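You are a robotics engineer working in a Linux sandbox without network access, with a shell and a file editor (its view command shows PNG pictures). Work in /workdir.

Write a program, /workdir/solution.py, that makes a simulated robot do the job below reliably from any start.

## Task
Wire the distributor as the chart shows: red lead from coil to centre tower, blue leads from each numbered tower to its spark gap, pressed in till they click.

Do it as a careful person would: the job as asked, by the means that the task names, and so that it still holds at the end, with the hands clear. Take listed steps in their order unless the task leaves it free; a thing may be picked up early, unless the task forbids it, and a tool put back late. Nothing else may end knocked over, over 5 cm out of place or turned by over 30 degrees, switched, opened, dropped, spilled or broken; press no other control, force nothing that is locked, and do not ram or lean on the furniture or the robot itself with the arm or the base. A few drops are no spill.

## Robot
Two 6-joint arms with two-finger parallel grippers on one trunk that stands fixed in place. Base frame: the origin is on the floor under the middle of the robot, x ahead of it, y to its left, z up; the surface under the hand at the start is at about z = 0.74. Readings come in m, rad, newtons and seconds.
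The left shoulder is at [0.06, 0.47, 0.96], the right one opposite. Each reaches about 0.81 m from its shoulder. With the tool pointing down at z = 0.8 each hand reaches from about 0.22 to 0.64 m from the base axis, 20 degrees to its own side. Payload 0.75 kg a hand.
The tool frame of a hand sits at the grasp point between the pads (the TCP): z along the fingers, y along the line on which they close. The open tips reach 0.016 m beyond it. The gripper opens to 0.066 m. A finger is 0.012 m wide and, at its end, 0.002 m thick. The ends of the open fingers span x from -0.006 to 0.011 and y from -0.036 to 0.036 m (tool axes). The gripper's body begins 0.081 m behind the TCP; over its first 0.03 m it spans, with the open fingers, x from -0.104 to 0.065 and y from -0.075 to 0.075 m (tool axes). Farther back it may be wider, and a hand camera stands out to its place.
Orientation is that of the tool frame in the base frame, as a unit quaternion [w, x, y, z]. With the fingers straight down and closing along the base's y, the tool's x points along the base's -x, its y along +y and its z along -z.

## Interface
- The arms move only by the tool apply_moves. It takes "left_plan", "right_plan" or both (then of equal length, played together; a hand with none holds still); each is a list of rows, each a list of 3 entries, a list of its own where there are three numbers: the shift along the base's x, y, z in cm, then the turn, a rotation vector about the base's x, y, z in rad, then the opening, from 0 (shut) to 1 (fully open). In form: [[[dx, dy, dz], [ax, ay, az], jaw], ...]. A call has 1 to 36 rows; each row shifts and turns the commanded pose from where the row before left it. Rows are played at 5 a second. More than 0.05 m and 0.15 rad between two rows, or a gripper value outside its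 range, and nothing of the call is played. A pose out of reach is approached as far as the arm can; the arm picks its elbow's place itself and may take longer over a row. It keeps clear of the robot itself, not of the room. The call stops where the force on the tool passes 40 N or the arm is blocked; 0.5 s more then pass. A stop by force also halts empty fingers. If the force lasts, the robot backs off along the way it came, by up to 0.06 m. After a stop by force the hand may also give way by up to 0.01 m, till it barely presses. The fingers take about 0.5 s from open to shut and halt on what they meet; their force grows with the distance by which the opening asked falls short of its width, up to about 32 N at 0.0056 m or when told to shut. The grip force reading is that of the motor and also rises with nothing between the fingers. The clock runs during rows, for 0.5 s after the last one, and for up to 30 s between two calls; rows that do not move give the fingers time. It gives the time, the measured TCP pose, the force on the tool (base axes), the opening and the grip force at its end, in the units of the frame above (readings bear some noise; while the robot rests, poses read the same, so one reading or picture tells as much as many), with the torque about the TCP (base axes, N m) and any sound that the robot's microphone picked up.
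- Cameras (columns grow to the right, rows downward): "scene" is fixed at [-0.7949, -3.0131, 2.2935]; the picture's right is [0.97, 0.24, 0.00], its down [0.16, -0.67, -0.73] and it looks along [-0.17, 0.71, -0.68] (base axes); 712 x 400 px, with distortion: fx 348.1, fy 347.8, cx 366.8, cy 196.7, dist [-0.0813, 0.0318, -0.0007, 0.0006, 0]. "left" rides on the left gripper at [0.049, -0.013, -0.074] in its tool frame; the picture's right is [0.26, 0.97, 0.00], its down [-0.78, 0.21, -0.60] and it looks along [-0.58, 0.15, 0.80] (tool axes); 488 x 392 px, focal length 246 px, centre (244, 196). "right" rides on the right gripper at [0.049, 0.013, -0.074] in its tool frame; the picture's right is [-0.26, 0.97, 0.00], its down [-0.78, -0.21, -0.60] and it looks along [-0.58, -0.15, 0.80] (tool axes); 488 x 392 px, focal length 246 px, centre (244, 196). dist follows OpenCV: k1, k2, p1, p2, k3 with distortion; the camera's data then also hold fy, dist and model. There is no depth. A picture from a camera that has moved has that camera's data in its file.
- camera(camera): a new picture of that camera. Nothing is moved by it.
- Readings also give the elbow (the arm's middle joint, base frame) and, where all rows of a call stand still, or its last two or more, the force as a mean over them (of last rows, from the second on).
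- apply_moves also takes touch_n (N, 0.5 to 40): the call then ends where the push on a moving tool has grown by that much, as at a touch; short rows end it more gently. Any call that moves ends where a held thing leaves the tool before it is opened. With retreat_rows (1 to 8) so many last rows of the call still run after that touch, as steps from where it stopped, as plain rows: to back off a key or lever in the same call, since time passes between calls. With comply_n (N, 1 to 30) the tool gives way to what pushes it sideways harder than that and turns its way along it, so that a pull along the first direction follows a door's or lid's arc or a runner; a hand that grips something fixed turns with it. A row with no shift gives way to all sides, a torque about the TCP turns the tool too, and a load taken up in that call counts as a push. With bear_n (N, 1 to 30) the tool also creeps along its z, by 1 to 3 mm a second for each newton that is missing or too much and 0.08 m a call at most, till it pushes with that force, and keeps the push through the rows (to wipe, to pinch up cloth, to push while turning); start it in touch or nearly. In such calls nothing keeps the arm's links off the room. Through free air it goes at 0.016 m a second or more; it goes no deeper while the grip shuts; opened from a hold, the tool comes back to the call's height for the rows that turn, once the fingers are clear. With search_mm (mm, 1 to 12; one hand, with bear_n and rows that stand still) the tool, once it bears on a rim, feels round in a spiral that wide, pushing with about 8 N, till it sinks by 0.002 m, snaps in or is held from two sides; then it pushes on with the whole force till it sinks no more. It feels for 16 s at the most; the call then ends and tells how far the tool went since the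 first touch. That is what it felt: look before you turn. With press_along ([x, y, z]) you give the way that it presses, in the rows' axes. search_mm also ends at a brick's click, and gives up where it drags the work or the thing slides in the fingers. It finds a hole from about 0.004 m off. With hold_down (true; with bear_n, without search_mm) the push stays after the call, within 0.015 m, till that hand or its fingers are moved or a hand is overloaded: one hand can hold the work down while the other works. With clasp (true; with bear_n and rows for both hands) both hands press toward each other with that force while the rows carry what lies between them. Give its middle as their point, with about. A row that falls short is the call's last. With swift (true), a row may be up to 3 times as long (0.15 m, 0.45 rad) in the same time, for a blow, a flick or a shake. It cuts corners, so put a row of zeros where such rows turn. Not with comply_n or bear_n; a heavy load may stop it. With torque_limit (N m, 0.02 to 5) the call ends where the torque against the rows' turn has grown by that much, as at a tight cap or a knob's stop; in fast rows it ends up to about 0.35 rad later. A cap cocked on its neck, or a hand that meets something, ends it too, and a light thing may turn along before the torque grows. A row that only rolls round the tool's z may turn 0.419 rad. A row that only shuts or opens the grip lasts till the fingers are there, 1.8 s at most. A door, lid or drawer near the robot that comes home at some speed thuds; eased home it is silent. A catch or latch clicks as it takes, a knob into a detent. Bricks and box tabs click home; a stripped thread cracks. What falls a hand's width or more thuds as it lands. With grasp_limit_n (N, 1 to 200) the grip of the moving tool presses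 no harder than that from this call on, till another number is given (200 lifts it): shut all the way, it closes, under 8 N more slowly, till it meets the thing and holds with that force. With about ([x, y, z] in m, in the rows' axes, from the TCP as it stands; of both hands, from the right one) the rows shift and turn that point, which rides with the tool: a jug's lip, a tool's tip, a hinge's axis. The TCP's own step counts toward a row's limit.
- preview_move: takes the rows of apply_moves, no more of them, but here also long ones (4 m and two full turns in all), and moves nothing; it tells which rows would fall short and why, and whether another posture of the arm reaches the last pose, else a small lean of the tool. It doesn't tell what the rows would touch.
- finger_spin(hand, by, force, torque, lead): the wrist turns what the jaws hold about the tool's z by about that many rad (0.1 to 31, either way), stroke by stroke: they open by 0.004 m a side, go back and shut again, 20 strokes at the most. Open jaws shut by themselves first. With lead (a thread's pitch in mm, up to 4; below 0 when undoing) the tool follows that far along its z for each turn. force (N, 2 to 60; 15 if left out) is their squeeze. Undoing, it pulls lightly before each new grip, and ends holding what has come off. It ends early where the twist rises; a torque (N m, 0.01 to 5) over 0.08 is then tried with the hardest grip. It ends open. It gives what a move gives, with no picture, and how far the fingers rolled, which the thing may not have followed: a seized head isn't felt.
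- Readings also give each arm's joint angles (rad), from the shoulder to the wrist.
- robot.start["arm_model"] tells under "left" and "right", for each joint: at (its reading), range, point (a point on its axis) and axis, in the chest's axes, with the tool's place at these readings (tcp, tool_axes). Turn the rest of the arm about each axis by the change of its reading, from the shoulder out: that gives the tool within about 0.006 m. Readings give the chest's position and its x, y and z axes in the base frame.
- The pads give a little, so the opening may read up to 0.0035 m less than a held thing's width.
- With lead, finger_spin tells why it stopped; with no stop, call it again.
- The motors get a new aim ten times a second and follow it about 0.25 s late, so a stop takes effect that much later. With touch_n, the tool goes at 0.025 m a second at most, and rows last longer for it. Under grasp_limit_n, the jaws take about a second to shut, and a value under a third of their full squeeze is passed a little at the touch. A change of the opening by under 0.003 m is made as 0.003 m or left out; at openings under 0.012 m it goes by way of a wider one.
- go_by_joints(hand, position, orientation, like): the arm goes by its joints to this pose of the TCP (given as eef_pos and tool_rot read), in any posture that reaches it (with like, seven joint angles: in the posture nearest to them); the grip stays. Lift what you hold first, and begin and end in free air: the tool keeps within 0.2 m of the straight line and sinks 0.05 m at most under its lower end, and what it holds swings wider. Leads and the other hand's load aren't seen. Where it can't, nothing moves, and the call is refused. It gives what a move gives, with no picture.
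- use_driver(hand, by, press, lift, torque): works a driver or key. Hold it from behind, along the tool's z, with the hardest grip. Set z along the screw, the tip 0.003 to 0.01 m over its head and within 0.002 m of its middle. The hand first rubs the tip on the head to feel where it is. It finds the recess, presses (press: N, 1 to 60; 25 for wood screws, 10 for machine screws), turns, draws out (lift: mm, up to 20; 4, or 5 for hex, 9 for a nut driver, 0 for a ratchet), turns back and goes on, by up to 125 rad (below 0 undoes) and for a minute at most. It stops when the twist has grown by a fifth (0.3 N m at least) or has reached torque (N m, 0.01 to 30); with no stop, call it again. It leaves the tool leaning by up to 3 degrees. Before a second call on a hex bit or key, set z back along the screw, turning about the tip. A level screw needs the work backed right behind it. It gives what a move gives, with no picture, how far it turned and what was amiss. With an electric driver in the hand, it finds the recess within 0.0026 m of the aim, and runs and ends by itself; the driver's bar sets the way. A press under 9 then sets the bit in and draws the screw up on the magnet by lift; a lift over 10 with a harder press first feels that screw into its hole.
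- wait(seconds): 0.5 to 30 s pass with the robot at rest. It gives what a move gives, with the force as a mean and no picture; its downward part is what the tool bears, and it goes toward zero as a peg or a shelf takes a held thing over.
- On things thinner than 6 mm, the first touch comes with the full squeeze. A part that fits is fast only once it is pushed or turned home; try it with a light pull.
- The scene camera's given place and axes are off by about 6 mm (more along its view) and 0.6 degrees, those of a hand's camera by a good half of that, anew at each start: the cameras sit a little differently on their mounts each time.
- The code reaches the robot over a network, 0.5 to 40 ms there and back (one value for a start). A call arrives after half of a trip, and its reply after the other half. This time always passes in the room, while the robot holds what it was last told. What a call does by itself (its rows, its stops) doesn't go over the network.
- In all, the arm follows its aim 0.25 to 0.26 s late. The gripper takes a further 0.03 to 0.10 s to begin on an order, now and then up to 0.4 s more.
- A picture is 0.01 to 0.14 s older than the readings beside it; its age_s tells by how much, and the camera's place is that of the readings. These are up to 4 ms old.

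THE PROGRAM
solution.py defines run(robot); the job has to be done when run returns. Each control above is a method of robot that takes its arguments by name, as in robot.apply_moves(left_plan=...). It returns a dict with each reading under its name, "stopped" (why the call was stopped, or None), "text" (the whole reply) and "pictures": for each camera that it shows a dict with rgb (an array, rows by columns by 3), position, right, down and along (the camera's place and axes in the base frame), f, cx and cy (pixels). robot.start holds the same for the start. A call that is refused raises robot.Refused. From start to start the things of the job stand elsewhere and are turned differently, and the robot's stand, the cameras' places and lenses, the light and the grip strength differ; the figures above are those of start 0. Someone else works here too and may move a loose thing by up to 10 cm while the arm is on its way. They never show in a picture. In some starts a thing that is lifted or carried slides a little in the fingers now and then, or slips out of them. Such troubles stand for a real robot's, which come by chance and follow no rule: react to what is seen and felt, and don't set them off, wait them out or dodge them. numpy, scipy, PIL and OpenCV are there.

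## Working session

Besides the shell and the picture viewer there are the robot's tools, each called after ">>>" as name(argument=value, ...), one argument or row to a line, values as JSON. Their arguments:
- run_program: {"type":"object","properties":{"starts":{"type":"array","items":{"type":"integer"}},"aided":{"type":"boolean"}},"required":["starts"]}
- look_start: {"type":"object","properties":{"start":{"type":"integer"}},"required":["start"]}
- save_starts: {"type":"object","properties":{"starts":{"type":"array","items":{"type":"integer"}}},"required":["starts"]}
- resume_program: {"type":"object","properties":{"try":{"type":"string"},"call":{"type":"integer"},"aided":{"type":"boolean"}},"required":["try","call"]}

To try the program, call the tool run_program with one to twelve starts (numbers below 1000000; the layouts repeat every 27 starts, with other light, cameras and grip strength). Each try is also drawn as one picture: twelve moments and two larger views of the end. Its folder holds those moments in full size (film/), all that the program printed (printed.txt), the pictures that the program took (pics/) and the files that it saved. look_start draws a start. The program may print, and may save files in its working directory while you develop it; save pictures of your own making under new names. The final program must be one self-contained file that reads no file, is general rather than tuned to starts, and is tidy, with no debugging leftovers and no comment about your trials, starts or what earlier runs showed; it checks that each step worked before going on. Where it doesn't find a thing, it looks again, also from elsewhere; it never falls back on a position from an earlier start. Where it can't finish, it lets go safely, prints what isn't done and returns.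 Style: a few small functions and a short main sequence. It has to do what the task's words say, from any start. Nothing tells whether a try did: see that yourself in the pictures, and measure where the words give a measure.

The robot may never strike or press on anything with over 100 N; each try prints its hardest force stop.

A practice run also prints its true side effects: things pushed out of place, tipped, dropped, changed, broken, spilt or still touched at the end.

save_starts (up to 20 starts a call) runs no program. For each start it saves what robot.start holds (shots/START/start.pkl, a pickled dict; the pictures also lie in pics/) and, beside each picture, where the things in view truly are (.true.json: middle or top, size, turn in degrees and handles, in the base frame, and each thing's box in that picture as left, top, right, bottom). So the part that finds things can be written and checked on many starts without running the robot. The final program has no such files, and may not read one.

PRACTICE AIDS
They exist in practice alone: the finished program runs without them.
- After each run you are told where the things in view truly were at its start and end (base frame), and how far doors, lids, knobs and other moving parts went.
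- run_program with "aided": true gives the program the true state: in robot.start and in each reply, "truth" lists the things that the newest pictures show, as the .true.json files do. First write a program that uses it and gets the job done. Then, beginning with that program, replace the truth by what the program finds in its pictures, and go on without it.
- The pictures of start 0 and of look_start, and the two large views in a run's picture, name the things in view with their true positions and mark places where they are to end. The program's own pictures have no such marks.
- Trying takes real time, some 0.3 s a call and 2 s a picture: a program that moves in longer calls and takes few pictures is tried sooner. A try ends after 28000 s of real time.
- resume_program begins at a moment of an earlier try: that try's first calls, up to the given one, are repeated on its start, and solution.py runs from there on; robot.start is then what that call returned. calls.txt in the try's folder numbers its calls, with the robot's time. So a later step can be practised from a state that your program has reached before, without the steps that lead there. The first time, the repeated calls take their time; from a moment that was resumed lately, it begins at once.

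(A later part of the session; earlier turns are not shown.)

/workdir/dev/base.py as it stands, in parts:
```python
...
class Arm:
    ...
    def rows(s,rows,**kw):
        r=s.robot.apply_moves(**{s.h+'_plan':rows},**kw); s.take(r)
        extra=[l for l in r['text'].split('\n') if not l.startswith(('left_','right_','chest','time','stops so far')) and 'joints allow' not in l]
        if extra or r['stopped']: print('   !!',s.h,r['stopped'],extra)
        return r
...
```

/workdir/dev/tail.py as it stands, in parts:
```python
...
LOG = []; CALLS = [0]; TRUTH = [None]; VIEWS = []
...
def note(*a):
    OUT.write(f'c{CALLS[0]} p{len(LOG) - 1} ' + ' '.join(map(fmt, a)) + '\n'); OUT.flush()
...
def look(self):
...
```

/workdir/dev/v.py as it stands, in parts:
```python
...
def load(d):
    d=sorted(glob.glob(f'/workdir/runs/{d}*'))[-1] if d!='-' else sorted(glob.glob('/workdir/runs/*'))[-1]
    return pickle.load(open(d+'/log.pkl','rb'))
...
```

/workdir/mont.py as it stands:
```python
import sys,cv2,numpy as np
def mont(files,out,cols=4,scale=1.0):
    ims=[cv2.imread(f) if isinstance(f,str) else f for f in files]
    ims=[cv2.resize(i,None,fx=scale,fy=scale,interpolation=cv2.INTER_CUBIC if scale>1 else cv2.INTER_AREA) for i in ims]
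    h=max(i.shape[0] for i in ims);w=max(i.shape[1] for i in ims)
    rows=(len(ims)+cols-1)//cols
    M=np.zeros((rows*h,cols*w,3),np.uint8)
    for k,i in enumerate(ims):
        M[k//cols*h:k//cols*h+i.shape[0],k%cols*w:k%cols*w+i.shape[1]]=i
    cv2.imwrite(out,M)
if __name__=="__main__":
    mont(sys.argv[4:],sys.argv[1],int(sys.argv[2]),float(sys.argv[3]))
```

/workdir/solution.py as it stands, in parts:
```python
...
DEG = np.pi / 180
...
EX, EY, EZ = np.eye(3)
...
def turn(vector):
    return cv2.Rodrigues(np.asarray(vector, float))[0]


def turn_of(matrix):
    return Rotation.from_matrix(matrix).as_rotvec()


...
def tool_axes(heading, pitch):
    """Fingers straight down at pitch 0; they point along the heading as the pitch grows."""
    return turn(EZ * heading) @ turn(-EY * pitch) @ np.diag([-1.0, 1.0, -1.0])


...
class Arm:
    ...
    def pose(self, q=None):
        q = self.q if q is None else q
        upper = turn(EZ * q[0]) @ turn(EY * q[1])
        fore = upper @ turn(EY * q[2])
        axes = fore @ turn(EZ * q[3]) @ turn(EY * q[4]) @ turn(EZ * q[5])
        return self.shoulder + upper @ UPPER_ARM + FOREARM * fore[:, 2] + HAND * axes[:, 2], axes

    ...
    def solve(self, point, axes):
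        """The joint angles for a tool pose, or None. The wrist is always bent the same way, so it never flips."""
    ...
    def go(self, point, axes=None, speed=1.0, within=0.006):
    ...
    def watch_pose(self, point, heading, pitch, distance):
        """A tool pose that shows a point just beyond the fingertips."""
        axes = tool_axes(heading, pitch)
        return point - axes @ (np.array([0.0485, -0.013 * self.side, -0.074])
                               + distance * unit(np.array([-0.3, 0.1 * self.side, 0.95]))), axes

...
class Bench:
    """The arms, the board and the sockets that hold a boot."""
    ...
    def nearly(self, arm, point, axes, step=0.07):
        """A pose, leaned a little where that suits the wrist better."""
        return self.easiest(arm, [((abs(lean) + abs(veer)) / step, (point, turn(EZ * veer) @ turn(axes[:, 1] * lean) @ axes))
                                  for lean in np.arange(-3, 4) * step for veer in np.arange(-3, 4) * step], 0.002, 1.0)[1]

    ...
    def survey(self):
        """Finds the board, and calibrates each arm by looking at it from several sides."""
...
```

```bash
cd /workdir && cat src/c_board.py src/d_boot.py; cat dev/tail.py; cat mk.sh; cat dev/ed.py; ls dev; ls runs; ls runs/026* | head -60
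```

```text
# ---------------------------------------------------------------- the board

# In mm from the middle of the plate's underside; x runs from the spark gaps to the distributor.
SOCKETS = {"coil": (48.5, 118, 145), "centre tower": (48.5, 13, 148),
           "tower 1": (72.5, 37, 142), "tower 2": (24.5, 37, 142),
           "tower 3": (72.5, -11, 142), "tower 4": (24.5, -11, 142),
           **{f"gap {n}": (-63.7, 81 - 53 * n, 79) for n in (1, 2, 3, 4)}}
POST_FEET = {"coil": 118, "gap": 49.6, "tower": 122, "centre": 122}
POSTS = [(x, y, POST_FEET[name.split()[0]], z, 9.3, 9) for name, (x, y, z) in SOCKETS.items()]
BODIES = [(48.5, 13, 88.5, 122, 50, 46.3), (48.5, 13, 61, 88.5, 43.7, 43.7),
          (48.5, 118, 14, 109, 27.6, 27.6), (48.5, 118, 109, 118, 27.6, 20.4)]
ROUND_PARTS = np.array(POSTS + BODIES) * MM                      # x, y, foot, top, radius at foot and top
BOXES = np.array([[(-101.6, -159.6, 0), (104.4, 156.3, 14)], [(-101.5, -157.8, 14), (-42.2, 57.4, 49.6)]]) * MM


def fixed_board_edges():
    parts = []
    for x, y, z0, z1, r0, r1 in ROUND_PARTS:
        count = 16 if r0 < 0.02 else 36
        parts += [circle(np.array([x, y, z0]), r0, count), circle(np.array([x, y, z1]), r1, count)]
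    for name, top in SOCKETS.items():
        parts.append(circle(np.array(top) * MM, 3.7 * MM, 12))
        if name.startswith("gap"):
            parts.append(circle(np.array([-101.5, top[1], 32.2]) * MM, 10.9 * MM, 12, EY, EZ))
    parts += [circle(np.array([48.5, 118, z]) * MM, 27.6 * MM, 36) for z in (44.2, 70.4)]
    for (x0, y0, _), (x1, y1, z) in BOXES:
        corners = np.array([[x0, y0, z], [x1, y0, z], [x1, y1, z], [x0, y1, z]])
        parts += [segment(a, b, int(np.linalg.norm(b - a) / 0.008)) for a, b in zip(corners, np.roll(corners, 1, 0))]
    return parts


BOARD_EDGES = fixed_board_edges()


def hidden_by_board(points, eye):
    """Which points the board's own parts hide from the eye (all in the board's frame)."""
    sight = eye - points + 1e-9
    hidden = np.zeros(len(points), bool)
    for x, y, z0, z1, r0, r1 in ROUND_PARTS:
        a, b = (z0 + 3e-4 - points[:, 2]) / sight[:, 2], (z1 - 3e-4 - points[:, 2]) / sight[:, 2]
        first, last = np.maximum(np.minimum(a, b), 0), np.minimum(np.maximum(a, b), 1)
        t = (([x, y] - points[:, :2]) * sight[:, :2]).sum(axis=1) / (sight[:, :2] ** 2).sum(axis=1)
        q = points + np.clip(t, first, last)[:, None] * sight
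        radius = r0 + (r1 - r0) * (q[:, 2] - z0) / (z1 - z0)
        hidden |= (first < last) & (np.hypot(q[:, 0] - x, q[:, 1] - y) < radius - 3e-4)
    for low, high in BOXES:
        a, b = (low + 5e-4 - points) / sight, (high - 5e-4 - points) / sight
        hidden |= np.maximum(np.minimum(a, b).max(axis=1), 0) < np.minimum(np.maximum(a, b).min(axis=1), 1)
    return hidden


class Board:
    def __init__(self, x, y, yaw):
        self.origin, self.yaw, self.axes = np.array([x, y, TABLE]), yaw, turn(EZ * yaw)

    def world(self, points):
        return points @ self.axes.T + self.origin

    def local(self, points):
        return (points - self.origin) @ self.axes

    def socket(self, name):
        return self.world(np.array(SOCKETS[name]) * MM)

    def edges(self, view):
        """The points of the board's edges that the view should show, their pixels and edge normals."""
        eye = self.local(view.eye)
        parts = list(BOARD_EDGES)
        for x, y, z0, z1, r0, r1 in ROUND_PARTS:
            parts += flanks(eye, np.array([x, y, z0]), EZ, z1 - z0, r0, r1, int((z1 - z0) / 0.005) + 2)
        points, tangents = joined(parts)
        pixels, normals, inside = view.outline(self.world(points), tangents @ self.axes.T)
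        inside[inside] = ~hidden_by_board(points[inside], eye)
        return self.world(points[inside]), pixels[inside], normals[inside]

    def align(self, view, reaches=(6, 5, 4, 3, 2, 2), sway=0.01, swing=0.04):
        """Corrects the view's camera pose till the board's edges fit; gives how many of them do."""
        eye0, axes0, agree = view.eye, view.axes, 0
        for reach in reaches:
            points, pixels, normals = self.edges(view)
            if len(points) < 30:
                return 0
            found, weight = view.nearest_edges(pixels, normals, reach)
            for _ in range(4):
                arm = points - view.eye
                depth = arm @ view.axes[:, 2]
                pixels = view.project(points)
                miss = ((found - pixels) * normals).sum(axis=1)
                slope = np.c_[view.f * normals, -((pixels - view.centre) * normals).sum(axis=1)] @ view.axes.T
                slope = -np.c_[slope, np.cross(arm, slope)] / depth[:, None]
                w = weight / (1 + (miss * 4 / reach) ** 2)
                prior = np.repeat([sway, swing], 3) ** -2.0
                drift = np.r_[view.eye - eye0, turn_of(view.axes @ axes0.T)]
                step = np.linalg.solve(slope.T @ (w[:, None] * slope) + np.diag(prior),
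                                       slope.T @ (w * miss) - prior * drift)
                view.eye, view.axes = view.eye + step[:3], turn(step[3:]) @ view.axes
            agree = float(weight @ (np.abs(miss) < 0.7))
        return agree


def search_board(view):
    """Finds the board anywhere before the robot; gives the camera's pose in the board's frame and the fit."""
    guesses = []
    for x in np.arange(0.40, 0.61, 0.05):
        for y in np.arange(-0.20, 0.21, 0.05):
            for yaw in np.arange(-30, 31, 6) * DEG:
                _, pixels, normals = Board(x, y, yaw).edges(view)
                shift, score = view.best_shift(pixels[::2], normals[::2], 22)
                guesses.append((score, x, y, yaw, *shift))
    read, fits = (view.eye, view.axes), []
    for _, x, y, yaw, du, dv in sorted(guesses, reverse=True)[:6]:
        board = Board(x, y, yaw)
        view.axes = view.axes @ turn(np.array([dv, -du, 0]) / view.f)
        agree = board.align(view, (8, 6, 5, 4, 3, 2, 2), 0.03, 0.1)
        fits.append((agree, board.local(view.eye), board.axes.T @ view.axes))
        view.eye, view.axes = read
    return max(fits, key=lambda fit: fit[0])


# ---------------------------------------------------------------- the boots

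# Distance from the pin's tip and radius, in mm: chamfer, pin, body, cone.
BOOT = np.array([(0, 1.6), (1.8, 3.2), (14, 3.2), (14, 8), (38, 8), (54, 4.2)]) * MM
PIN = 14 * MM
# Spots (along, across) that should be black, brass and cable, and pairs of spots on either side of the outline.
BLACK_SPOTS = np.array([(s, t) for s in (19, 25, 31, 37) for t in (-5, 0, 5)] + [(43, -3), (43, 3), (49, 0)]) * MM
BRASS_SPOTS = np.array([(s, t) for s in (3, 6, 9) for t in (-1.5, 1.5)]) * MM
CABLE_SPOTS = np.array([(58, 0), (61, 0), (64, 0)]) * MM
FLANK_PAIRS = np.array([[(s, k * (r - 2.5)), (s, k * (r + 3))] for k in (1, -1)
                        for s, r in ((18, 8), (25, 8), (32, 8), (38, 8), (44, 6.5), (50, 5.2))]) * MM
END_PAIRS = np.array([[(s, 0), (s, t)] for s in (4, 8, 62) for t in (-7, 7)]
                     + [[(17, 6), (10, 7)], [(17, -6), (10, -7)], [(3, 0), (-4, 0)], [(49, 0), (59, 0)]]) * MM


def ramp(x, low, high):
    return np.clip((x - low) / (high - low), 0, 1)


def colour_maps(view):
    """How black, brass, red and blue each pixel is."""
    r, g, b = cv2.GaussianBlur(view.rgb, (0, 0), 0.8).transpose(2, 0, 1)
    top = np.maximum(np.maximum(r, g), b)
    light = np.percentile(top, 92)
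    scale = top + 0.04
    black = ramp(top / light, 0.62, 0.42) * ramp((top - np.minimum(np.minimum(r, g), b)) / light, 0.16, 0.08)
    brass = ramp((g - b) / scale, 0.14, 0.30) * ramp((r - g) / scale, 0.42, 0.30) * ramp((r - g) / scale, -0.04, 0.03)
    red = ramp((r - g) / scale, 0.25, 0.50)
    blue = ramp((b - r) / scale, 0.20, 0.45)
    return np.dstack([black, brass, red, blue])


def boot_scores(view, maps, tips, axis):
    """For each guess, how much it looks like a boot, and how red and how blue its cable is."""
    across = unit(np.cross(axis, tips - view.eye))

    def at(image, spots):
        return sample(image, view.project(tips[:, None] + spots[:, :1] * axis + spots[:, 1:] * across[:, None]))

    flanks, ends = (ramp(np.linalg.norm(at(view.lab, pairs[:, 0]) - at(view.lab, pairs[:, 1]), axis=2), 2, 10).mean(axis=1)
                    for pairs in (FLANK_PAIRS, END_PAIRS))
    black, brass, cable = (at(maps, spots).mean(axis=1) for spots in (BLACK_SPOTS, BRASS_SPOTS, CABLE_SPOTS))
    return flanks * ends * black[:, 0] ** 2 * (0.5 + 0.5 * brass[:, 1]) * (0.3 + 0.7 * cable[:, 2:].max(axis=1)), cable[:, 2:]


class Boot:
    """A boot by its pin's tip and its axis, which points from the tip to the cable."""

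    def __init__(self, tip, axis, colour=None):
        self.tip, self.axis, self.colour = tip, unit(axis), colour

    def at(self, distance):
        return self.tip + distance * self.axis

    def overlaps(self, other, eye):
        """Whether the two look like one boot from there."""
        mine, theirs = (unit(np.array([boot.at(s) for s in (0.022, 0.032, 0.042)]) - eye) for boot in (self, other))
        return np.linalg.norm(mine[:, None] - theirs, axis=2).min() * np.linalg.norm(self.tip - eye) < 0.008

    def edges(self, eye):
        parts = []
        for (s0, r0), (s1, r1), count in zip(BOOT[[0, 1, 3, 4]], BOOT[[1, 2, 4, 5]], (1, 6, 9, 7)):
            parts += flanks(eye, self.at(s0), self.axis, s1 - s0, r0, r1, count)
        across = unit(np.cross(self.axis, eye - self.tip))
        near = np.cross(across, self.axis)
        for (s, r), count in zip(BOOT[[0, 3, 5]], (4, 9, 5)):
            side = 1 if s > PIN or (eye - self.at(s)) @ self.axis > 0 else -1
            a = np.linspace(-1, 1, count)[:, None]
            parts.append((self.at(s) + r * (side * np.cos(a) * near + np.sin(a) * across),
                          np.cos(a) * across - side * np.sin(a) * near))
        return joined(parts)

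    def moved(self, step):
        middle, axis = self.at(0.027) + step[:3], turn(step[3:]) @ self.axis
        return Boot(middle - 0.027 * axis, axis, self.colour)

    def fitted(self, views, belief, reaches=(5, 4, 3, 2, 2)):
        """Fits the outline to the views' edges; belief(boot) gives what else is known, in standard deviations.

        Blur and the fingers falsify the boot's width, so that is left free and its length tells the range.
        """
        boot, swell = self, 0.04
        for reach in reaches:
            marks, in_sight = [], 0
            for view in views:
                points, tangents = boot.edges(view.eye)
                arms = points - boot.at(0.027)
                radial = arms - np.outer(arms @ boot.axis, boot.axis)
                pixels, normals, inside = view.outline(points + swell * radial, tangents)
                found, weight = view.nearest_edges(pixels, normals, reach)
                if view.board:
                    inside &= ~hidden_by_board(view.board.local(points), view.board.local(view.eye))
                marks.append((view, arms, radial, found, normals, weight * inside))
                in_sight += max(inside.sum(), 0.7 * len(inside))

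            def misses(x):
                middle, spin = boot.at(0.027) + x[:3], turn(x[3:6])
                return np.concatenate([((view.project(middle + (arms + x[6] * radial) @ spin.T) - found) * normals).sum(axis=1)
                                       for view, arms, radial, found, normals, _ in marks])

            def costs(x):
                miss = misses(x)
                return np.r_[np.sqrt(weights) * miss / (1 + (miss * 4 / reach) ** 2) ** 0.4,
                             belief(boot.moved(x[:6])), x[3:6], (x[6] - 0.04) / 0.08]

            weights = np.concatenate([mark[-1] for mark in marks])
            x = least_squares(costs, np.r_[np.zeros(6), swell], x_scale=[1e-3] * 3 + [0.03] * 4, max_nfev=8).x
            agree = float(weights @ (np.abs(misses(x)) < 0.8)) / in_sight
            boot, swell = boot.moved(x[:6]), x[6]
        boot.agree, boot.swell = agree, swell
        return boot


def best_boots(view, middles, axes, least, most):
    """The boots that the view shows, out of all pairs of these middles and axes, best first."""
    maps, guesses = colour_maps(view), []

    def colours(points):
        pixels = view.project(points)
        inside = ((pixels > 0) & (pixels < view.size)).all(axis=1)
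        return maps[tuple((pixels * inside[:, None]).astype(int).T[::-1])] * inside[:, None]

    middles = middles[colours(middles)[:, 0] > 0.5]
    for axis in axes:
        tips = middles[colours(middles + 0.033 * axis)[:, 2:].max(axis=1) > 0.15][:30000] - 0.027 * axis
        if len(tips):
            score, cable = boot_scores(view, maps, tips, axis)
            guesses += [(score[i], tips[i], axis, cable[i]) for i in np.flatnonzero(score > least)]
    boots = []
    for score, tip, axis, (red, blue) in sorted(guesses, key=lambda guess: -guess[0])[:3000]:
        boot = Boot(tip, axis, "red" if red > blue else "blue")
        boot.score = score
        if len(boots) < most and not any(boot.overlaps(other, view.eye) for other in boots):
            boots.append(boot)
    return boots


def grid(centre, *steps):
    """Points around a centre; each further argument is a step vector and how many steps to go either way."""
    points = centre[None]
    for vector, count in steps:
        points = (points[:, None] + np.arange(-count, count + 1)[:, None] * vector).reshape(-1, 3)
    return points


# ---- development only
import pickle, sys, traceback
np.set_printoptions(precision=3, suppress=True, linewidth=220, floatmode='maxprec')
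LOG = []; CALLS = [0]; TRUTH = [None]; VIEWS = []
def fmt(x):
    if isinstance(x, np.ndarray): return str(x.round(1 if np.abs(x).max() > 1.5 else 3))
    if isinstance(x, (float, np.floating)): return f'{x:.2f}'
    if isinstance(x, (list, tuple)): return '(' + ' '.join(map(fmt, x)) + ')'
    return str(x)
OUT = open('notes.txt', 'w')
def note(*a):
    OUT.write(f'c{CALLS[0]} p{len(LOG) - 1} ' + ' '.join(map(fmt, a)) + '\n'); OUT.flush()
class Spy:
    def __init__(s, robot): s.robot = robot; s.start = robot.start; s.Refused = robot.Refused
    def __getattr__(s, k):
        def f(**kw):
            CALLS[0] += 1; r = getattr(s.robot, k)(**kw); TRUTH[0] = r.get('truth')
            extra = [l[:150] for l in r['text'].split('\n') if not l.startswith(('left_', 'right_', 'chest', 'time', 'stops so far')) and 'joints allow' not in l and l != 'heard: snap']
            if k == 'camera': s.last = r['pictures'][kw['camera']]
            elif extra or r['stopped']: note('!!', extra)
            return r
        return f
_look = Arm.look
def look(self):
    v = _look(self); rgb = self.robot.last['rgb']
    LOG.append(dict(jpg=cv2.imencode('.jpg', rgb, [1, 97])[1], arm=self.name, tag=sys._getframe(1).f_code.co_name + '/' + sys._getframe(2).f_code.co_name, eye0=v.eye, axes0=v.axes, f=v.f,
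                    reading=self.reading, errors=self.errors, mount=self.mount, truth=TRUTH[0], call=CALLS[0], width=self.width, fits=[], view=v.__dict__,
                    board=None if BENCH[0].board is None else (*BENCH[0].board.origin[:2], BENCH[0].board.yaw)))
    v.log = LOG[-1]
    for old in LOG[:-6]:
        if 'view' in old: d = old.pop('view'); old.update(eye=d['eye'], axes=d['axes'])
    return v
Arm.look = look
_fitted = Boot.fitted
def fitted(self, views, *a, **k):
    b = _fitted(self, views, *a, **k); views[0].log['fits'].append((b.tip, b.axis, b.agree)); return b
Boot.fitted = fitted
BENCH = [None]
_init = Bench.__init__
def init(self, robot): BENCH[0] = self; _init(self, robot)
Bench.__init__ = init
STATES = {}
TRIES = 4
def mark(bench, lead):
    arm = getattr(bench, lead.hand); note('=====', LEADS.index(lead), len(bench.plugged), arm.reply['time'])
    keep = lambda o, skip: {k: v for k, v in o.__dict__.items() if k not in skip}; e = bench.expected
    STATES[CALLS[0]] = dict(lead=LEADS.index(lead), board=(*bench.board.origin[:2], bench.board.yaw), plugged=bench.plugged, expected=e and (e.tip, e.axis, e.colour),
        lying=[(b.tip, b.axis, b.colour) for b in bench.lying], arms={n: pickle.loads(pickle.dumps(keep(getattr(bench, n), ('robot', 'reply', 'held')))) for n in ('left', 'right')})
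    pickle.dump(STATES, open('states.pkl', 'wb'))
def oops(trouble):
    tb = traceback.extract_tb(sys.exc_info()[2]); note('OOPS', str(trouble)[:60], '/'.join(f.name for f in tb[1:]))
    bench = BENCH[0]; arm = bench.busy; other = bench.left if arm is bench.right else bench.right
    if np.linalg.norm(other.pose()[0] - bench.park_pose(other)[0]) < .05 and np.linalg.norm(arm.pose()[0] - bench.board.origin) < .3:
        with suppress(Trouble):
            bench.aim_at(other, bench.board.world(np.array([-.02, 0, .15])), bench.heading(other, 65), 45 * DEG, .45); observe(other); bench.travel(other, *bench.park_pose(other), 2)
def observe(arm): arm.look(); note('observed')
def resumed(robot):
    import base64
    st = pickle.loads(base64.b64decode(RESUME)); bench = Bench(robot); bench.board = Board(*st['board']); bench.plugged = st['plugged']; bench.lying = [Boot(*b) for b in st['lying']]
    bench.expected = st['expected'] and Boot(*st['expected'])
    for n, d in st['arms'].items(): getattr(bench, n).__dict__.update(d)
    bench.busy = getattr(bench, LEADS[st['lead']].hand)
    for lead in LEADS[st['lead']:st['lead'] + COUNT]: wire(bench, lead)
    print(bench.plugged)
_run = resumed if 'RESUME' in globals() else run
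def run(robot):
    try: _run(Spy(robot))
    except Exception: note('EXC', repr(sys.exc_info()[1])[:150], [f.name for f in traceback.extract_tb(sys.exc_info()[2])][2:], traceback.extract_tb(sys.exc_info()[2])[-1].lineno); print(repr(sys.exc_info()[1])[:150])
    for old in LOG:
        if 'view' in old: d = old.pop('view'); old.update(eye=d['eye'], axes=d['axes'])
    pickle.dump(LOG, open('log.pkl', 'wb'))
#!/bin/bash
# mk.sh [RUN call count]
cd /workdir && cat src/[a-y]_*.py > solution.py
if [ -n "$1" ]; then python -c "
import pickle,base64,sys
print('RESUME = %r\nCOUNT = ${3:-5}' % base64.b64encode(pickle.dumps(pickle.load(open('runs/$1/states.pkl','rb'))[$2])))" >> solution.py; fi
cat dev/tail.py >> solution.py && python -m py_compile solution.py && date
def sub(f, a, b):
    f = '/workdir/' + f; s = open(f).read(); assert s.count(a) == 1, (f, a, s.count(a)); open(f, 'w').write(s.replace(a, b))
def between(f, a, b, new):
    f = '/workdir/' + f; s = open(f).read(); i = s.index(a); j = s.index(b, i) if b else len(s); open(f, 'w').write(s[:i] + new + s[j:])
A, B, C, D, E, F, G, H, I = ['src/' + n + '.py' for n in 'a_head b_view c_board d_boot e_arm f_bench g_grip h_plug i_main'.split()]
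ba.py
base.py
boards.pkl
cal.py
calb.py
ds.py
e1.py
e2.py
e3.py
e4.py
e5.py
ed.py
feas.py
i_main_old.py
kin.py
layouts.pkl
lib.py
loose.pkl
n.sh
p.pkl
plan0.py
q1.py
q2.py
q3.py
s.sh
show.py
state.py
stats.py
t1.py
t_arc.py
t_bend.py
t_board.py
t_cal.py
t_close.py
t_det.py
t_det2.py
t_g2.py
t_loc.py
t_mask.py
t_off.py
t_plan.py
t_plan2.py
t_plan3.py
t_side.py
t_tab.py
t_tab2.py
t_table.py
t_w.py
tail.py
v.py
w.py
x1.py
x2.py
z.py
zoom.py
003_start0
004_start4
005_start4
006_start4
007_start4
008_start4
008_start5
008_start6
009_start4
010_start4
011_start4
012_start4
013_start4
014_start4
015_start4
016_start4
016_start5
016_start7
017_start7
018_start4
018_start5
018_start7
019_start11
019_start4
019_start5
019_start7
020_start11
020_start15
020_start4
020_start5
021_start5
022_start11
022_start15
022_start17
022_start4
022_start5
022_start7
023_start0
023_start12
023_start15
023_start17
023_start4
023_start7
024_start12
024_start17
025_start12
025_start17
026_start0
026_start1
026_start13
026_start14
026_start17
026_start19
026_start2
026_start3
026_start6
026_start7
026_start8
026_start9
runs/026_start0:
calls.txt
film.png
log.pkl
notes.txt
printed.txt
solution.py
states.pkl

runs/026_start1:
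calls.txt
film.png
log.pkl
notes.txt
printed.txt
solution.py
states.pkl

runs/026_start13:
calls.txt
film.png
log.pkl
notes.txt
printed.txt
solution.py
states.pkl

runs/026_start14:
calls.txt
film.png
log.pkl
notes.txt
printed.txt
solution.py
states.pkl

runs/026_start17:
calls.txt
film.png
log.pkl
notes.txt
printed.txt
solution.py
states.pkl

runs/026_start19:
calls.txt
film.png
log.pkl
notes.txt
printed.txt
solution.py
states.pkl

runs/026_start2:
calls.txt
film.png
log.pkl
notes.txt
printed.txt
```

```bash
cd /workdir && cat notes.txt | head -80; ls shots | head -50; ls shots/1 shots/1/pics; du -sh runs; find runs -name "*.png" | wc -l; find runs -name "*.pkl" | head -30
```

```text
0
1
10
11
12
13
14
15
16
17
18
19
2
20
21
22
23
24
25
26
27
28
29
3
30
31
4
5
6
7
8
9
shots/1:
pics
start.pkl

shots/1/pics:
000_left.json
000_left.png
000_left.true.json
000_right.json
000_right.png
000_right.true.json
000_scene.json
000_scene.png
000_scene.true.json
454M	runs
59
runs/022_start17/log.pkl
runs/022_start17/states.pkl
runs/022_start4/log.pkl
runs/022_start4/states.pkl
runs/025_start12/log.pkl
runs/025_start12/states.pkl
runs/023_start0/log.pkl
runs/023_start0/states.pkl
runs/018_start7/log.pkl
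runs/005_start4/log.pkl
runs/020_start11/log.pkl
runs/022_start5/log.pkl
runs/022_start5/states.pkl
runs/026_start0/log.pkl
runs/026_start0/states.pkl
runs/016_start4/log.pkl
runs/026_start9/log.pkl
runs/026_start3/log.pkl
runs/026_start3/states.pkl
runs/008_start6/fr.pkl
runs/019_start5/log.pkl
runs/026_start6/log.pkl
runs/026_start6/states.pkl
runs/026_start19/log.pkl
runs/026_start19/states.pkl
runs/020_start15/log.pkl
runs/020_start5/log.pkl
runs/026_start1/log.pkl
runs/026_start1/states.pkl
runs/021_start5/log.pkl
```

```bash
cd /workdir && cat dev/s.sh dev/w.py dev/v.py dev/z.py dev/lib.py; cat shots/1/pics/000_scene.true.json | head -c 3000
```

```text
#!/bin/bash
# s.sh RUN start... : one line per step
r=$1; shift; L=${@:-$(ls /workdir/runs | grep ^$r | sed 's/.*start//' | sort -n)}
for s in $L; do echo "## $s"; grep -E "${P:-free|plan|take|OOPS|hooked|EXC}" /workdir/runs/${r}_start$s/notes.txt | sed 's/  */ /g; s/\[ /[/g; s/ \]/]/g; s/\. / /g; s/\.\]/]/g; s/\b0\.\([0-9]\)/.\1/g; s/second_end/2nd/; s/first_end/1st/; s/did not get through its move (stopped in/stop/; s/ True//; s/ cost / $/; s/^c[0-9]* //' | cut -c1-${W:-130} | head -${N:-60}; done
# usage: w.py cols scale RUN:idx,idx RUN:idx ...
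from v import *
ims=[]; k=float(sys.argv[2])
for a in sys.argv[3:]:
    run,ids=a.split(':'); log=pickle.load(open(f"/workdir/runs/{run.split('_')[0]}_start{run.split('_')[1]}/log.pkl",'rb'))
    for i in map(int,ids.split(',')):
        l=log[i]; v=view(l); im=canvas(v,max(k,1),f"{run.split('_')[1]}:{i}{l['arm'][0]} {l['tag'][:22]}")
        for tip,axis,ag in l['fits']:
            if ag>.4 or len(l['fits'])<3: dots(im,v,Boot(tip,axis).edges(v.eye)[0],(255,255,0))
        ims.append(im)
mont(ims,'/workdir/pics/a.png',int(sys.argv[1]),min(k,1))
# usage: v.py RUN idx[,idx|a-b...] cols scale
from lib import *
def load(d):
    d=sorted(glob.glob(f'/workdir/runs/{d}*'))[-1] if d!='-' else sorted(glob.glob('/workdir/runs/*'))[-1]
    return pickle.load(open(d+'/log.pkl','rb'))
def view(l,fitted=True):
    A=l['axes' if fitted else 'axes0']
    return View(dict(rgb=cv2.imdecode(l['jpg'],1),f=l['f'],cx=244,cy=196,position=l['eye' if fitted else 'eye0'],right=A[:,0],down=A[:,1],along=A[:,2]))
if __name__=='__main__':
    log=load(sys.argv[1]); ids=[]
    for a in sys.argv[2].split(','): ids+=list(range(int(a.split('-')[0]),min(int(a.split('-')[-1])+1,len(log))))
    k=float(sys.argv[4]) if len(sys.argv)>4 else 1; ims=[]
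    for i in ids:
        l=log[i]; v=view(l); im=canvas(v,max(k,1),f"{i}{l['arm'][0]} {l['tag']}")
        if l['board'] and not np.allclose(l['eye'],l['eye0']): dots(im,v,Board(*l['board']).edges(v)[0])
        for tip,axis,ag in l['fits']:
            if ag>.4 or len(l['fits'])<3:
                dots(im,v,Boot(tip,axis).edges(v.eye)[0],(255,255,0)); u,w=pix(im,v,tip)[0]; cv2.putText(im,f'{ag*100:.0f}',(u+6,w+10),0,.45,(0,0,255),1)
        ims.append(im)
    mont(ims,'/workdir/pics/a.png',int(sys.argv[3]),min(k,1))
# usage: z.py RUN idx,idx x0 y0 x1 y1 k cols   (coordinates in the upright picture)
from v import *
log=load(sys.argv[1]); x0,y0,x1,y1,k=map(int,sys.argv[3:8]); ims=[]
for i in map(int,sys.argv[2].split(',')):
    im=canvas(view(log[i]),k)[y0*k:y1*k,x0*k:x1*k].copy(); cv2.putText(im,str(i),(3,16),0,.55,(0,255,255),2); ims.append(im)
mont(ims,'/workdir/pics/a.png',int(sys.argv[8]),1)
import os,sys,pickle,time,glob,json; sys.path[:0]=['/workdir/dev','/workdir']
exec(''.join(open(f).read() for f in sorted(glob.glob('/workdir/src/[a-y]_*.py'))))
from mont import mont
np.set_printoptions(precision=3,suppress=True,linewidth=170)
def canvas(v,k=1,tag=''):
    im=cv2.resize(np.ascontiguousarray((v.rgb*255).astype(np.uint8)[::-1,::-1,::-1]),None,fx=k,fy=k,interpolation=cv2.INTER_CUBIC)
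    cv2.putText(im,tag,(3,16),0,0.55,(0,255,255),2); return im
def pix(im,v,P):
    k=im.shape[1]/488; return [(int((487.5-u)*k),int((391.5-w)*k)) for u,w in np.clip(v.project(np.atleast_2d(P)),-2000,2000)]
def dots(im,v,P,c=(0,255,0)):
    for u,w in pix(im,v,P):
        if im.shape[1]>600: cv2.circle(im,(u,w),1,c,-1)
        elif 0<=u<im.shape[1] and 0<=w<im.shape[0]: im[w,u]=c
note=lambda *a:None
def mark(im,v,b,text=''):
    a,c=pix(im,v,[b.tip,b.at(.054)]); cv2.line(im,a,c,(0,255,0) if b.colour=='blue' else (255,0,255),1); cv2.circle(im,a,3,(0,255,255)); cv2.putText(im,text,(a[0]-10,a[1]+14),0,0.4,(0,0,255))
{"time_s": 0.0, "things": [{"name": "red ignition lead", "centre": [0.476, 0.228, 0.744], "corners": [[0.402, 0.265, 0.748], [0.393, 0.221, 0.748], [0.542, 0.197, 0.743], [0.546, 0.231, 0.743]], "top_z": 0.748, "box": [191, 290, 231, 302]}, {"name": "lead boot", "centre": [0.377, 0.269, 0.748], "size": [0.016, 0.016, 0.054], "yaw": -101.0, "tilt": 90, "foot_top_z": [0.74, 0.756], "box": [224, 300, 238, 306]}, {"name": "lead boot", "centre": [0.369, 0.226, 0.748], "size": [0.016, 0.016, 0.054], "yaw": -101.0, "tilt": 90, "foot_top_z": [0.74, 0.756], "box": [231, 294, 244, 300]}, {"name": "blue ignition lead", "centre": [0.357, 0.259, 0.75], "corners": [[0.416, 0.319, 0.75], [0.271, 0.228, 0.748], [0.282, 0.186, 0.748], [0.433, 0.295, 0.757]], "top_z": 0.76, "box": [212, 292, 262, 311]}, {"name": "lead boot", "centre": [0.247, 0.222, 0.748], "size": [0.016, 0.016, 0.054], "yaw": -76.0, "tilt": 90, "foot_top_z": [0.74, 0.756], "box": [261, 296, 276, 301]}, {"name": "lead boot", "centre": [0.258, 0.179, 0.748], "size": [0.016, 0.016, 0.054], "yaw": -75.0, "tilt": 90, "foot_top_z": [0.74, 0.756], "box": [262, 290, 277, 295]}, {"name": "blue ignition lead", "centre":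 [0.356, -0.158, 0.778], "corners": [[0.377, -0.099, 0.823], [0.283, -0.198, 0.748], [0.307, -0.237, 0.747], [0.416, -0.133, 0.8]], "top_z": 0.823, "box": [253, 241, 285, 251]}, {"name": "blue ignition lead", "centre": [0.461, -0.28, 0.744], "corners": [[0.52, -0.224, 0.743], [0.365, -0.307, 0.748], [0.386, -0.346, 0.748], [0.542, -0.252, 0.743]], "top_z": 0.748, "box": [239, 234, 277, 245]}, {"name": "lead boot", "centre": [0.343, -0.319, 0.748], "size": [0.016, 0.016, 0.054], "yaw": -61.0, "tilt": 90, "foot_top_z": [0.74, 0.756]}, {"name": "lead boot", "centre": [0.364, -0.358, 0.748], "size": [0.016, 0.016, 0.054], "yaw": -61.0, "tilt": 90, "foot_top_z": [0.74, 0.756], "box": [275, 231, 282, 236]}, {"name": "blue ignition lead", "centre": [0.506, -0.437, 0.744], "corners": [[0.583, -0.413, 0.743], [0.407, -0.421, 0.748], [0.41, -0.465, 0.748], [0.591, -0.448, 0.743]], "top_z": 0.748, "box": [239, 223, 277, 229]}, {"name": "lead boot", "centre": [0.382, -0.422, 0.748], "size": [0.016, 0.016, 0.054], "yaw": -87.0, "tilt": 90, "foot_top_z": [0.74, 0.756]}, {"name": "lead boot", "centre": [0.385, -0.466, 0.748], "size": [0.016, 0.016, 0.054], "yaw": -87.0, "tilt": 90, "foot_top_z": [0.74, 0.756]}, {"name": "wiring chart", "centre": [0.706, 0.064, 0.873], "size": [0.42, 0.193, 0.265], "yaw": -90.0, "tilt": 0, "foot_top_z": [0.74, 1.005], "box": [122, 194, 215, 301]}]}
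```

View /workdir/runs/026_start0/film.png

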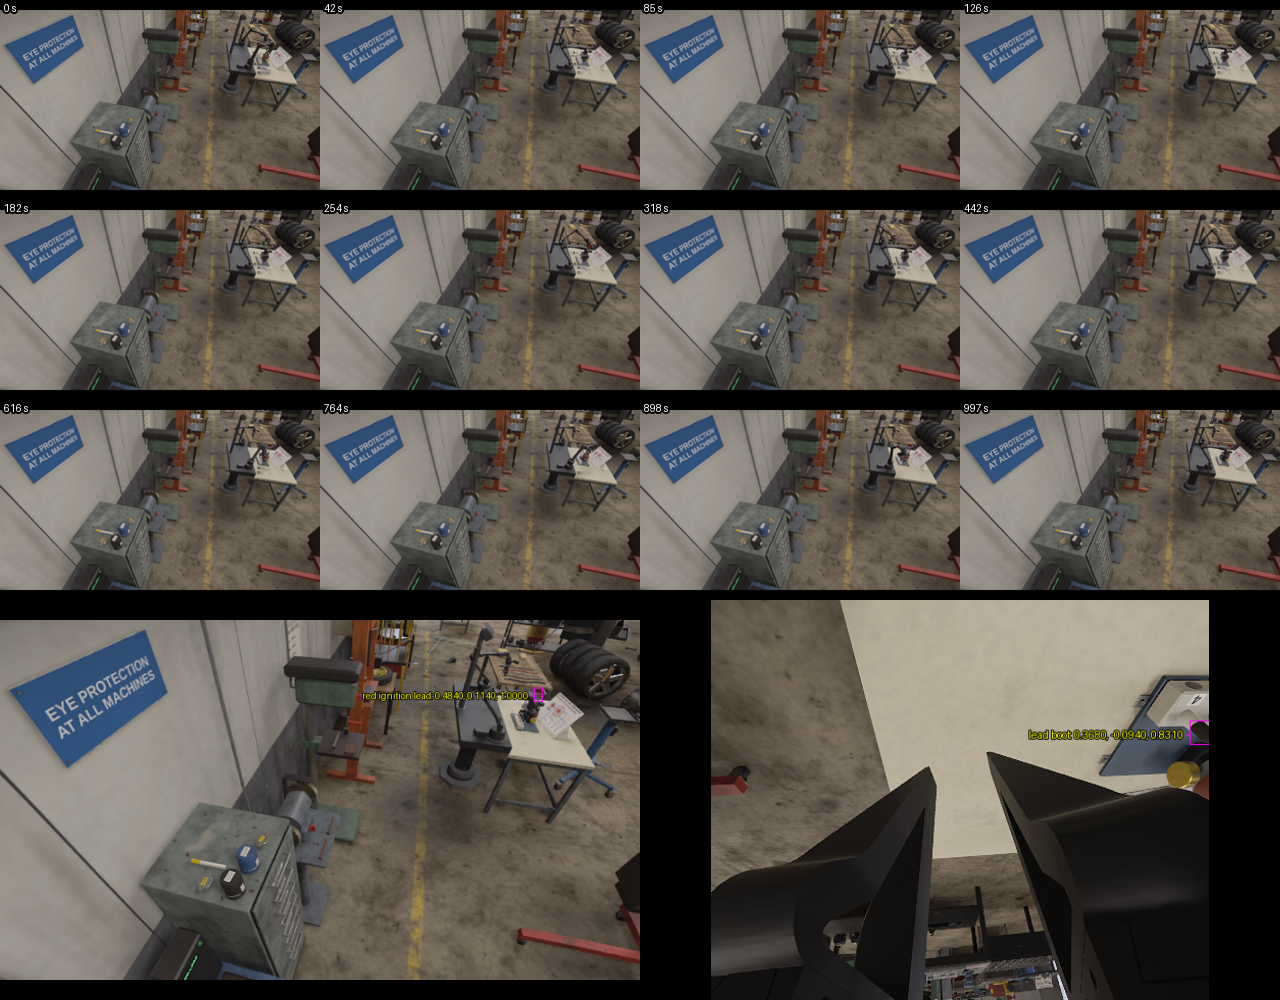

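```bash
cd /workdir && grep -h '!!' runs/026_start*/notes.txt | sed 's/^c[0-9]* p[0-9]* //; s/[0-9.-]\+/N/g' | sort | uniq -c | sort -rn | cut -c1-330 | head -20; ls start0/pics; python - <<'E'
import pickle
s=pickle.load(open('/workdir/shots/4/start.pkl','rb'))
print(s.keys()); print(s['arm_model']['left'] if 'arm_model' in s else '')
E
```

```text
     37 !! (left hand out of reach, approached as far as the arm can: row N (row N: joint N at its end (N is at the shoulder); short by N m and N rad))
     27 !! (left hand out of reach, approached as far as the arm can: row N (row N: the arm would meet the robot's body; short by N m and N rad))
     22 !! (right hand out of reach, approached as far as the arm can: row N (row N: the arm would meet the robot's body; short by N m and N rad))
     16 !! (left hand out of reach, approached as far as the arm can: row N (row N: the arm is stretched; short by N m and N rad))
     14 !! (stopped in row N (right hand): the force on the tool passed its limit at N N (the readings are from after the stop); the commanded pose is now the me)
     12 !! (stopped in row N (left hand): the force on the tool passed its limit at N N (the readings are from after the stop); the commanded pose is now the mea)
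     12 !! (right hand out of reach, approached as far as the arm can: row N (row N: joint N at its end (N is at the shoulder); short by N m and N rad))
      4 !! (left hand out of reach, approached as far as the arm can: row N (row N: joint N, N at its end (N is at the shoulder); short by N m and N rad))
      2 !! (the left wrist leant on something, up to N N)
      2 !! (stopped in row N (left hand): the force on the tool passed its limit at N N (the readings are from after the stop); the commanded pose is now the me)
      2 !! (right hand out of reach, approached as far as the arm can: row N (row N: the arm is stretched; short by N m and N rad))
      2 !! (left hand out of reach, approached as far as the arm can: row N (row N: the arm can't take that pose from this posture; short by N m and N rad)
      2 !! (heard: thud)
      1 !! (the right forearm leant on something, up to N N)
      1 !! (stopped in row N (right hand): the force on the tool passed its limit at N N (the readings are from after the stop); the commanded pose is now the m)
      1 !! (stopped in row N (left hand): the held thing left the tool; the commanded pose is now the measured one)
      1 !! (right hand out of reach, approached as far as the arm can: row N (row N: the arm would meet the robot's body; short by N m and N rad) the right forearm leant on something, up to N N)
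      1 !! (right hand out of reach, approached as far as the arm can: row N (row N: joint N at its end (N is at the shoulder); short by N m and N rad) the right forearm leant on something, up to N N)
      1 !! (left hand out of reach, approached as far as the arm can: row N (row N: the arm can't take that pose from this posture; short by N m and N r)
      1 !! (left hand out of reach, approached as far as the arm can: row N (row N: joint N, N at its end (N is at the shoulder); short by N m and N rad)
000_left.json
000_left.png
000_right.json
000_right.png
000_scene.json
000_scene.png
dict_keys(['stopped', 'text', 'time', 'left_eef_pos', 'left_tool_rot', 'left_contact_force', 'left_wrist_torque', 'left_width', 'left_grip_force', 'left_joint angles', 'left_elbow', 'right_eef_pos', 'right_tool_rot', 'right_contact_force', 'right_wrist_torque', 'right_width', 'right_grip_force', 'right_joint angles', 'right_elbow', 'chest position', 'chest axes', 'pictures', 'arm_model'])
{'at': [1.10514, 0.68941, 0.00017, 0.46234, 0.00297, 2.00713, 1.09834], 'range': [[-3.05433, 3.05433], [-1.81514, 1.22173], [0.0, 0.0], [0.03491, 3.10669], [-3.05433, 3.05433], [-1.8326, 2.19911], [-3.05433, 3.05433]], 'point': [[0.06, 0.47, -0.0481], [0.06, 0.47, 0.0], [0.06, 0.47, 0.0], [0.1663, 0.2585, 0.1936], [0.2483, 0.0952, 0.275], [0.2894, 0.0136, 0.3157], [0.2883, 0.0151, 0.211]], 'axis': [[0.0, 0.0, -1.0], [0.8935, 0.449, 0.0], [0.0, 0.0, 0.0], [0.8935, 0.449, 0.0], [-0.4102, 0.8162, -0.407], [0.8941, 0.448, -0.0027], [0.0101, -0.0142, 0.9998]], 'slides': [False, False, False, False, False, False, False], 'tcp': [0.2874, 0.0164, 0.116], 'tool_axes': [[-0.9999, 0.0072, 0.0095], [0.0073, 0.9999, 0.0141], [-0.0094, 0.0142, -0.9999]]}
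```

```bash
cd /workdir && python - <<'E'
import json,cv2,numpy as np
from mont import mont
ims=[]
for s in range(27):
    j=json.load(open(f'shots/{s}/pics/000_scene.json'))
    p=np.array(j['position']); print(s,p.round(2), round(np.linalg.norm(p-[.3,0,.8]),2), round(j['f']), end=' | ')
E
```

```text
0 [-0.79 -3.01  2.29] 3.54 348 | 1 [-0.29  1.8   1.75] 2.12 506 | 2 [-0.46  1.96  1.9 ] 2.37 506 | 3 [-0.06  1.05  1.47] 1.3 392 | 4 [-0.48  0.69  2.34] 1.86 299 | 5 [-0.56  0.86  2.29] 1.93 323 | 6 [-0.44  1.58  1.79] 2.01 482 | 7 [-0.38  0.91  2.21] 1.81 301 | 8 [-0.17  1.34  2.31] 2.08 342 | 9 [-0.6   1.09  2.11] 1.93 346 | 10 [-0.62  1.56  1.74] 2.04 506 | 11 [-1.06 -2.92  2.26] 3.54 313 | 12 [-0.85  0.85  2.21] 2.01 336 | 13 [ 0.03 -3.67  1.48] 3.75 397 | 14 [-1.22  2.27  2.22] 3.08 506 | 15 [-0.39  1.24  1.49] 1.57 437 | 16 [-0.25  1.91  1.97] 2.3 506 | 17 [-0.64  1.18  2.25] 2.1 418 | 18 [-0.16 -3.31  1.92] 3.52 299 | 19 [-0.57  0.76  2.31] 1.9 308 | 20 [-0.62 -3.42  1.31] 3.58 334 | 21 [-0.07  1.82  1.68] 2.06 506 | 22 [-0.55  0.84  2.27] 1.9 327 | 23 [-1.13  0.77  2.18] 2.13 380 | 24 [-0.35  2.28  1.87] 2.6 506 | 25 [0.33 0.99 1.4 ] 1.15 359 | 26 [0.08 1.43 1.84] 1.78 391 | 
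```

```bash
cd /workdir && python - <<'E'
import cv2,numpy as np
a=[cv2.imread(f'shots/{s}/pics/000_scene.png') for s in (25,3)]
cv2.imwrite('pics/a.png',cv2.resize(np.vstack(a),None,fx=1.5,fy=1.5,interpolation=cv2.INTER_CUBIC))
E
```

```text
(no output)
```

View /workdir/pics/a.png

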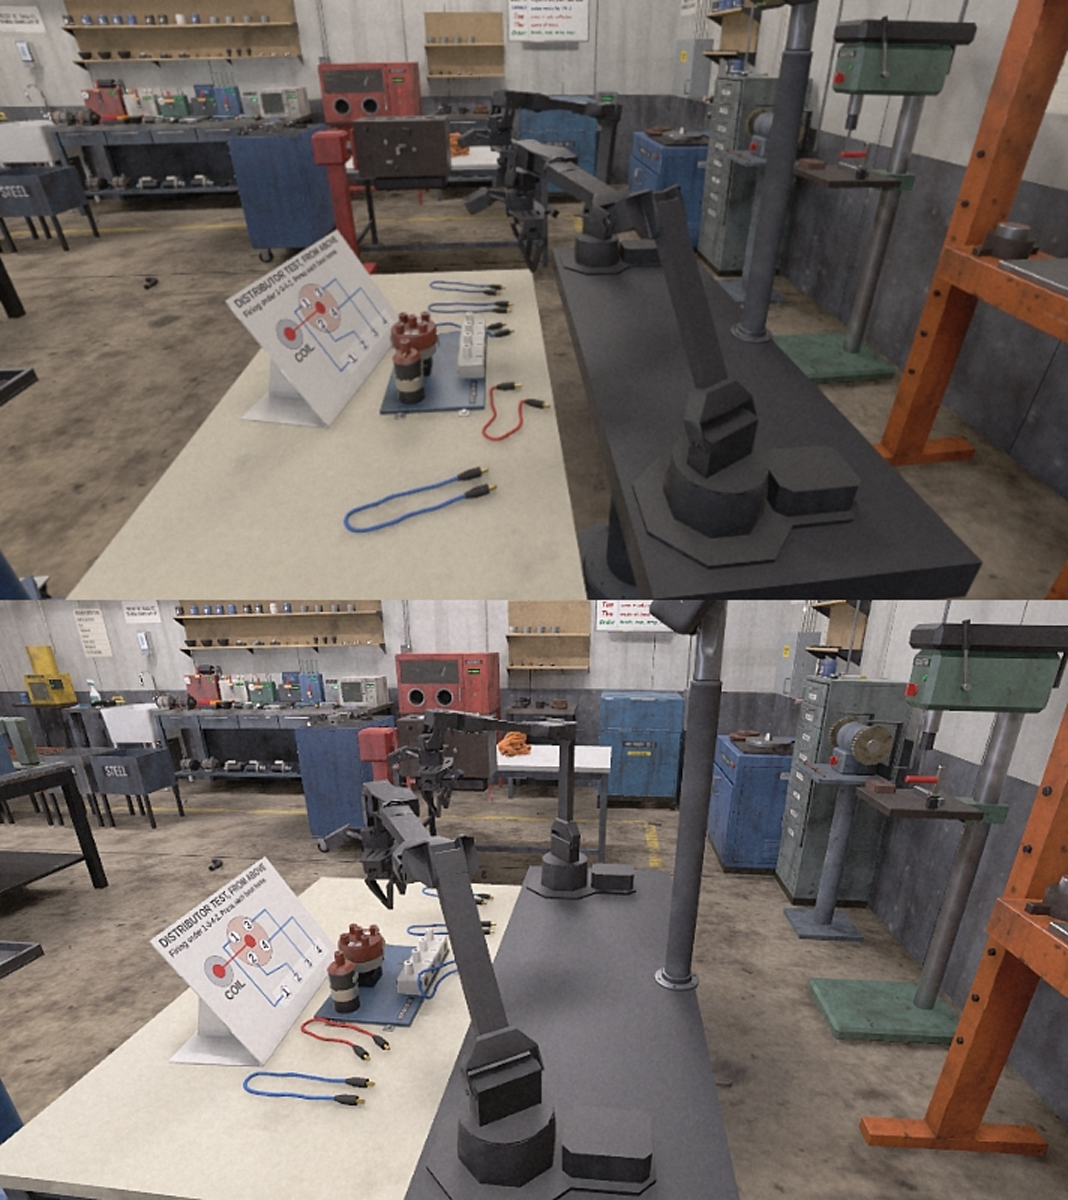

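```bash
cd /workdir && cp -r src src_old7 && cat > dev/x3.py <<'E'

import re
def _run(robot):
    bench = Bench(robot); bench.survey()
    L, R = bench.left, bench.right
    rec = []
    def prev(arm, stops):
        p0, r0 = arm.pose(arm.aim); rows = []
        for p1, r1 in stops:
            rows.append([(100 * (p1 - p0)).tolist(), turn_of(r1 @ r0.T).tolist(), 0.3]); p0, r0 = p1, r1
        try: t = robot.robot.preview_move(**{arm.name + '_plan': rows})['text']
        except Exception as e: t = repr(e)
        rec.append((arm.name, stops, t)); return t
    for x in (0.05, 0.12, 0.14, 0.16, 0.18, 0.2, 0.22, 0.25, 0.28):
        a = tool_axes(0, 0)
        note('down', x, prev(L, [(np.array([x, 0.15, 1.0]), a), (np.array([x, 0.15, 0.7]), a)])[:260])
    rng = np.random.default_rng(0)
    for k in range(260):
        arm = (L, R)[k % 2]
        a = tool_axes(-arm.side * rng.uniform(-20, 110) * DEG, rng.uniform(0, 85) * DEG) @ turn(EZ * rng.uniform(-1.2, 1.2) * (k % 3 == 0))
        p = np.array([rng.uniform(0.1, 0.33), arm.side * rng.uniform(-0.05, 0.2), 1.0])
        if arm.solve(p, a) is None or arm.solve(p - 0.2 * EZ, a) is None: continue
        prev(arm, [(p, a), (p - 0.27 * EZ, a)])
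    pickle.dump(rec, open('prev.pkl', 'wb'))
    # photograph the left hand
    shots = []
    tip = np.array([0.26, 0.08, 1.02])
    L.opening = 0.028
    for h, pt, roll in ((-90, 0, 0), (0, 0, 0), (-45, 0, 0), (45, 0, 0), (90, 0, 0), (-90, 90, 0), (-90, 90, 90), (0, 52, 0), (-90, 52, 0), (0, 90, 0), (0, 90, 90), (0, 90, -90)):
        a = tool_axes(h * DEG, pt * DEG) @ turn(EZ * roll * DEG)
        p = np.array([0.27, 0.14, 1.1]) + 0.08 * a[:, 2]
        try:
            L.go(p, a, 2, 0.03)
            if not shots: R.go(*bench.nearly(R, *R.watch_pose(np.array([0.27, 0.14, 1.1]), 85 * DEG, 68 * DEG, 0.28)), 2, 0.03)
            v = R.look(); shots.append((len(LOG) - 1, L.pose(), L.width))
        except Trouble as t: note('no', h, pt, t)
    pickle.dump(shots, open('shots.pkl', 'wb'))
E
cat src/[a-y]_*.py dev/tail.py dev/x3.py > solution.py && python -m py_compile solution.py
```

```text
(no output)
```

>>> run_program(
  starts=[4],
  aided=true,
)

```text
start 4: the program ran to its end; ended at 163 s after 270 calls; force stops 0; side effects: none; picture: runs/027_start4/film.png
truly, at the start (base frame, m): red ignition lead middle [0.457, 0.191, 0.744]; lead boot middle [0.349, 0.186, 0.748], turned -75.0 degrees; lead boot middle [0.361, 0.143, 0.748], turned -75.0 degrees; blue ignition lead middle [0.467, 0.293, 0.744]; lead boot middle [0.343, 0.302, 0.748], turned -84.0 degrees; lead boot middle [0.347, 0.258, 0.748], turned -84.0 degrees; blue ignition lead middle [0.488, -0.337, 0.744]; lead boot middle [0.381, -0.276, 0.748], turned -110.0 degrees; lead boot middle [0.366, -0.317, 0.748], turned -110.0 degrees; blue ignition lead middle [0.484, -0.426, 0.744]; lead boot middle [0.367, -0.384, 0.748], turned -100.0 degrees; lead boot middle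 [0.36, -0.427, 0.748], turned -100.0 degrees; blue ignition lead middle [0.557, -0.509, 0.744]; lead boot middle [0.436, -0.48, 0.748], turned -93.0 degrees; lead boot middle [0.434, -0.524, 0.748], turned -93.0 degrees
truly, at the end (base frame, m): red ignition lead middle [0.457, 0.191, 0.744]; blue ignition lead middle [0.467, 0.293, 0.744]; blue ignition lead middle [0.488, -0.337, 0.744]; lead boot middle [0.381, -0.276, 0.748], turned -110.0 degrees; lead boot middle [0.366, -0.317, 0.748], turned -110.0 degrees; blue ignition lead middle [0.484, -0.426, 0.744]; lead boot middle [0.367, -0.384, 0.748], turned -100.0 degrees; lead boot middle [0.36, -0.427, 0.748], turned -100.0 degrees; blue ignition lead middle [0.557, -0.509, 0.744]; lead boot middle [0.436, -0.48, 0.748], turned -93.0 degrees; lead boot middle [0.434, -0.524, 0.748], turned -93.0 degrees
```

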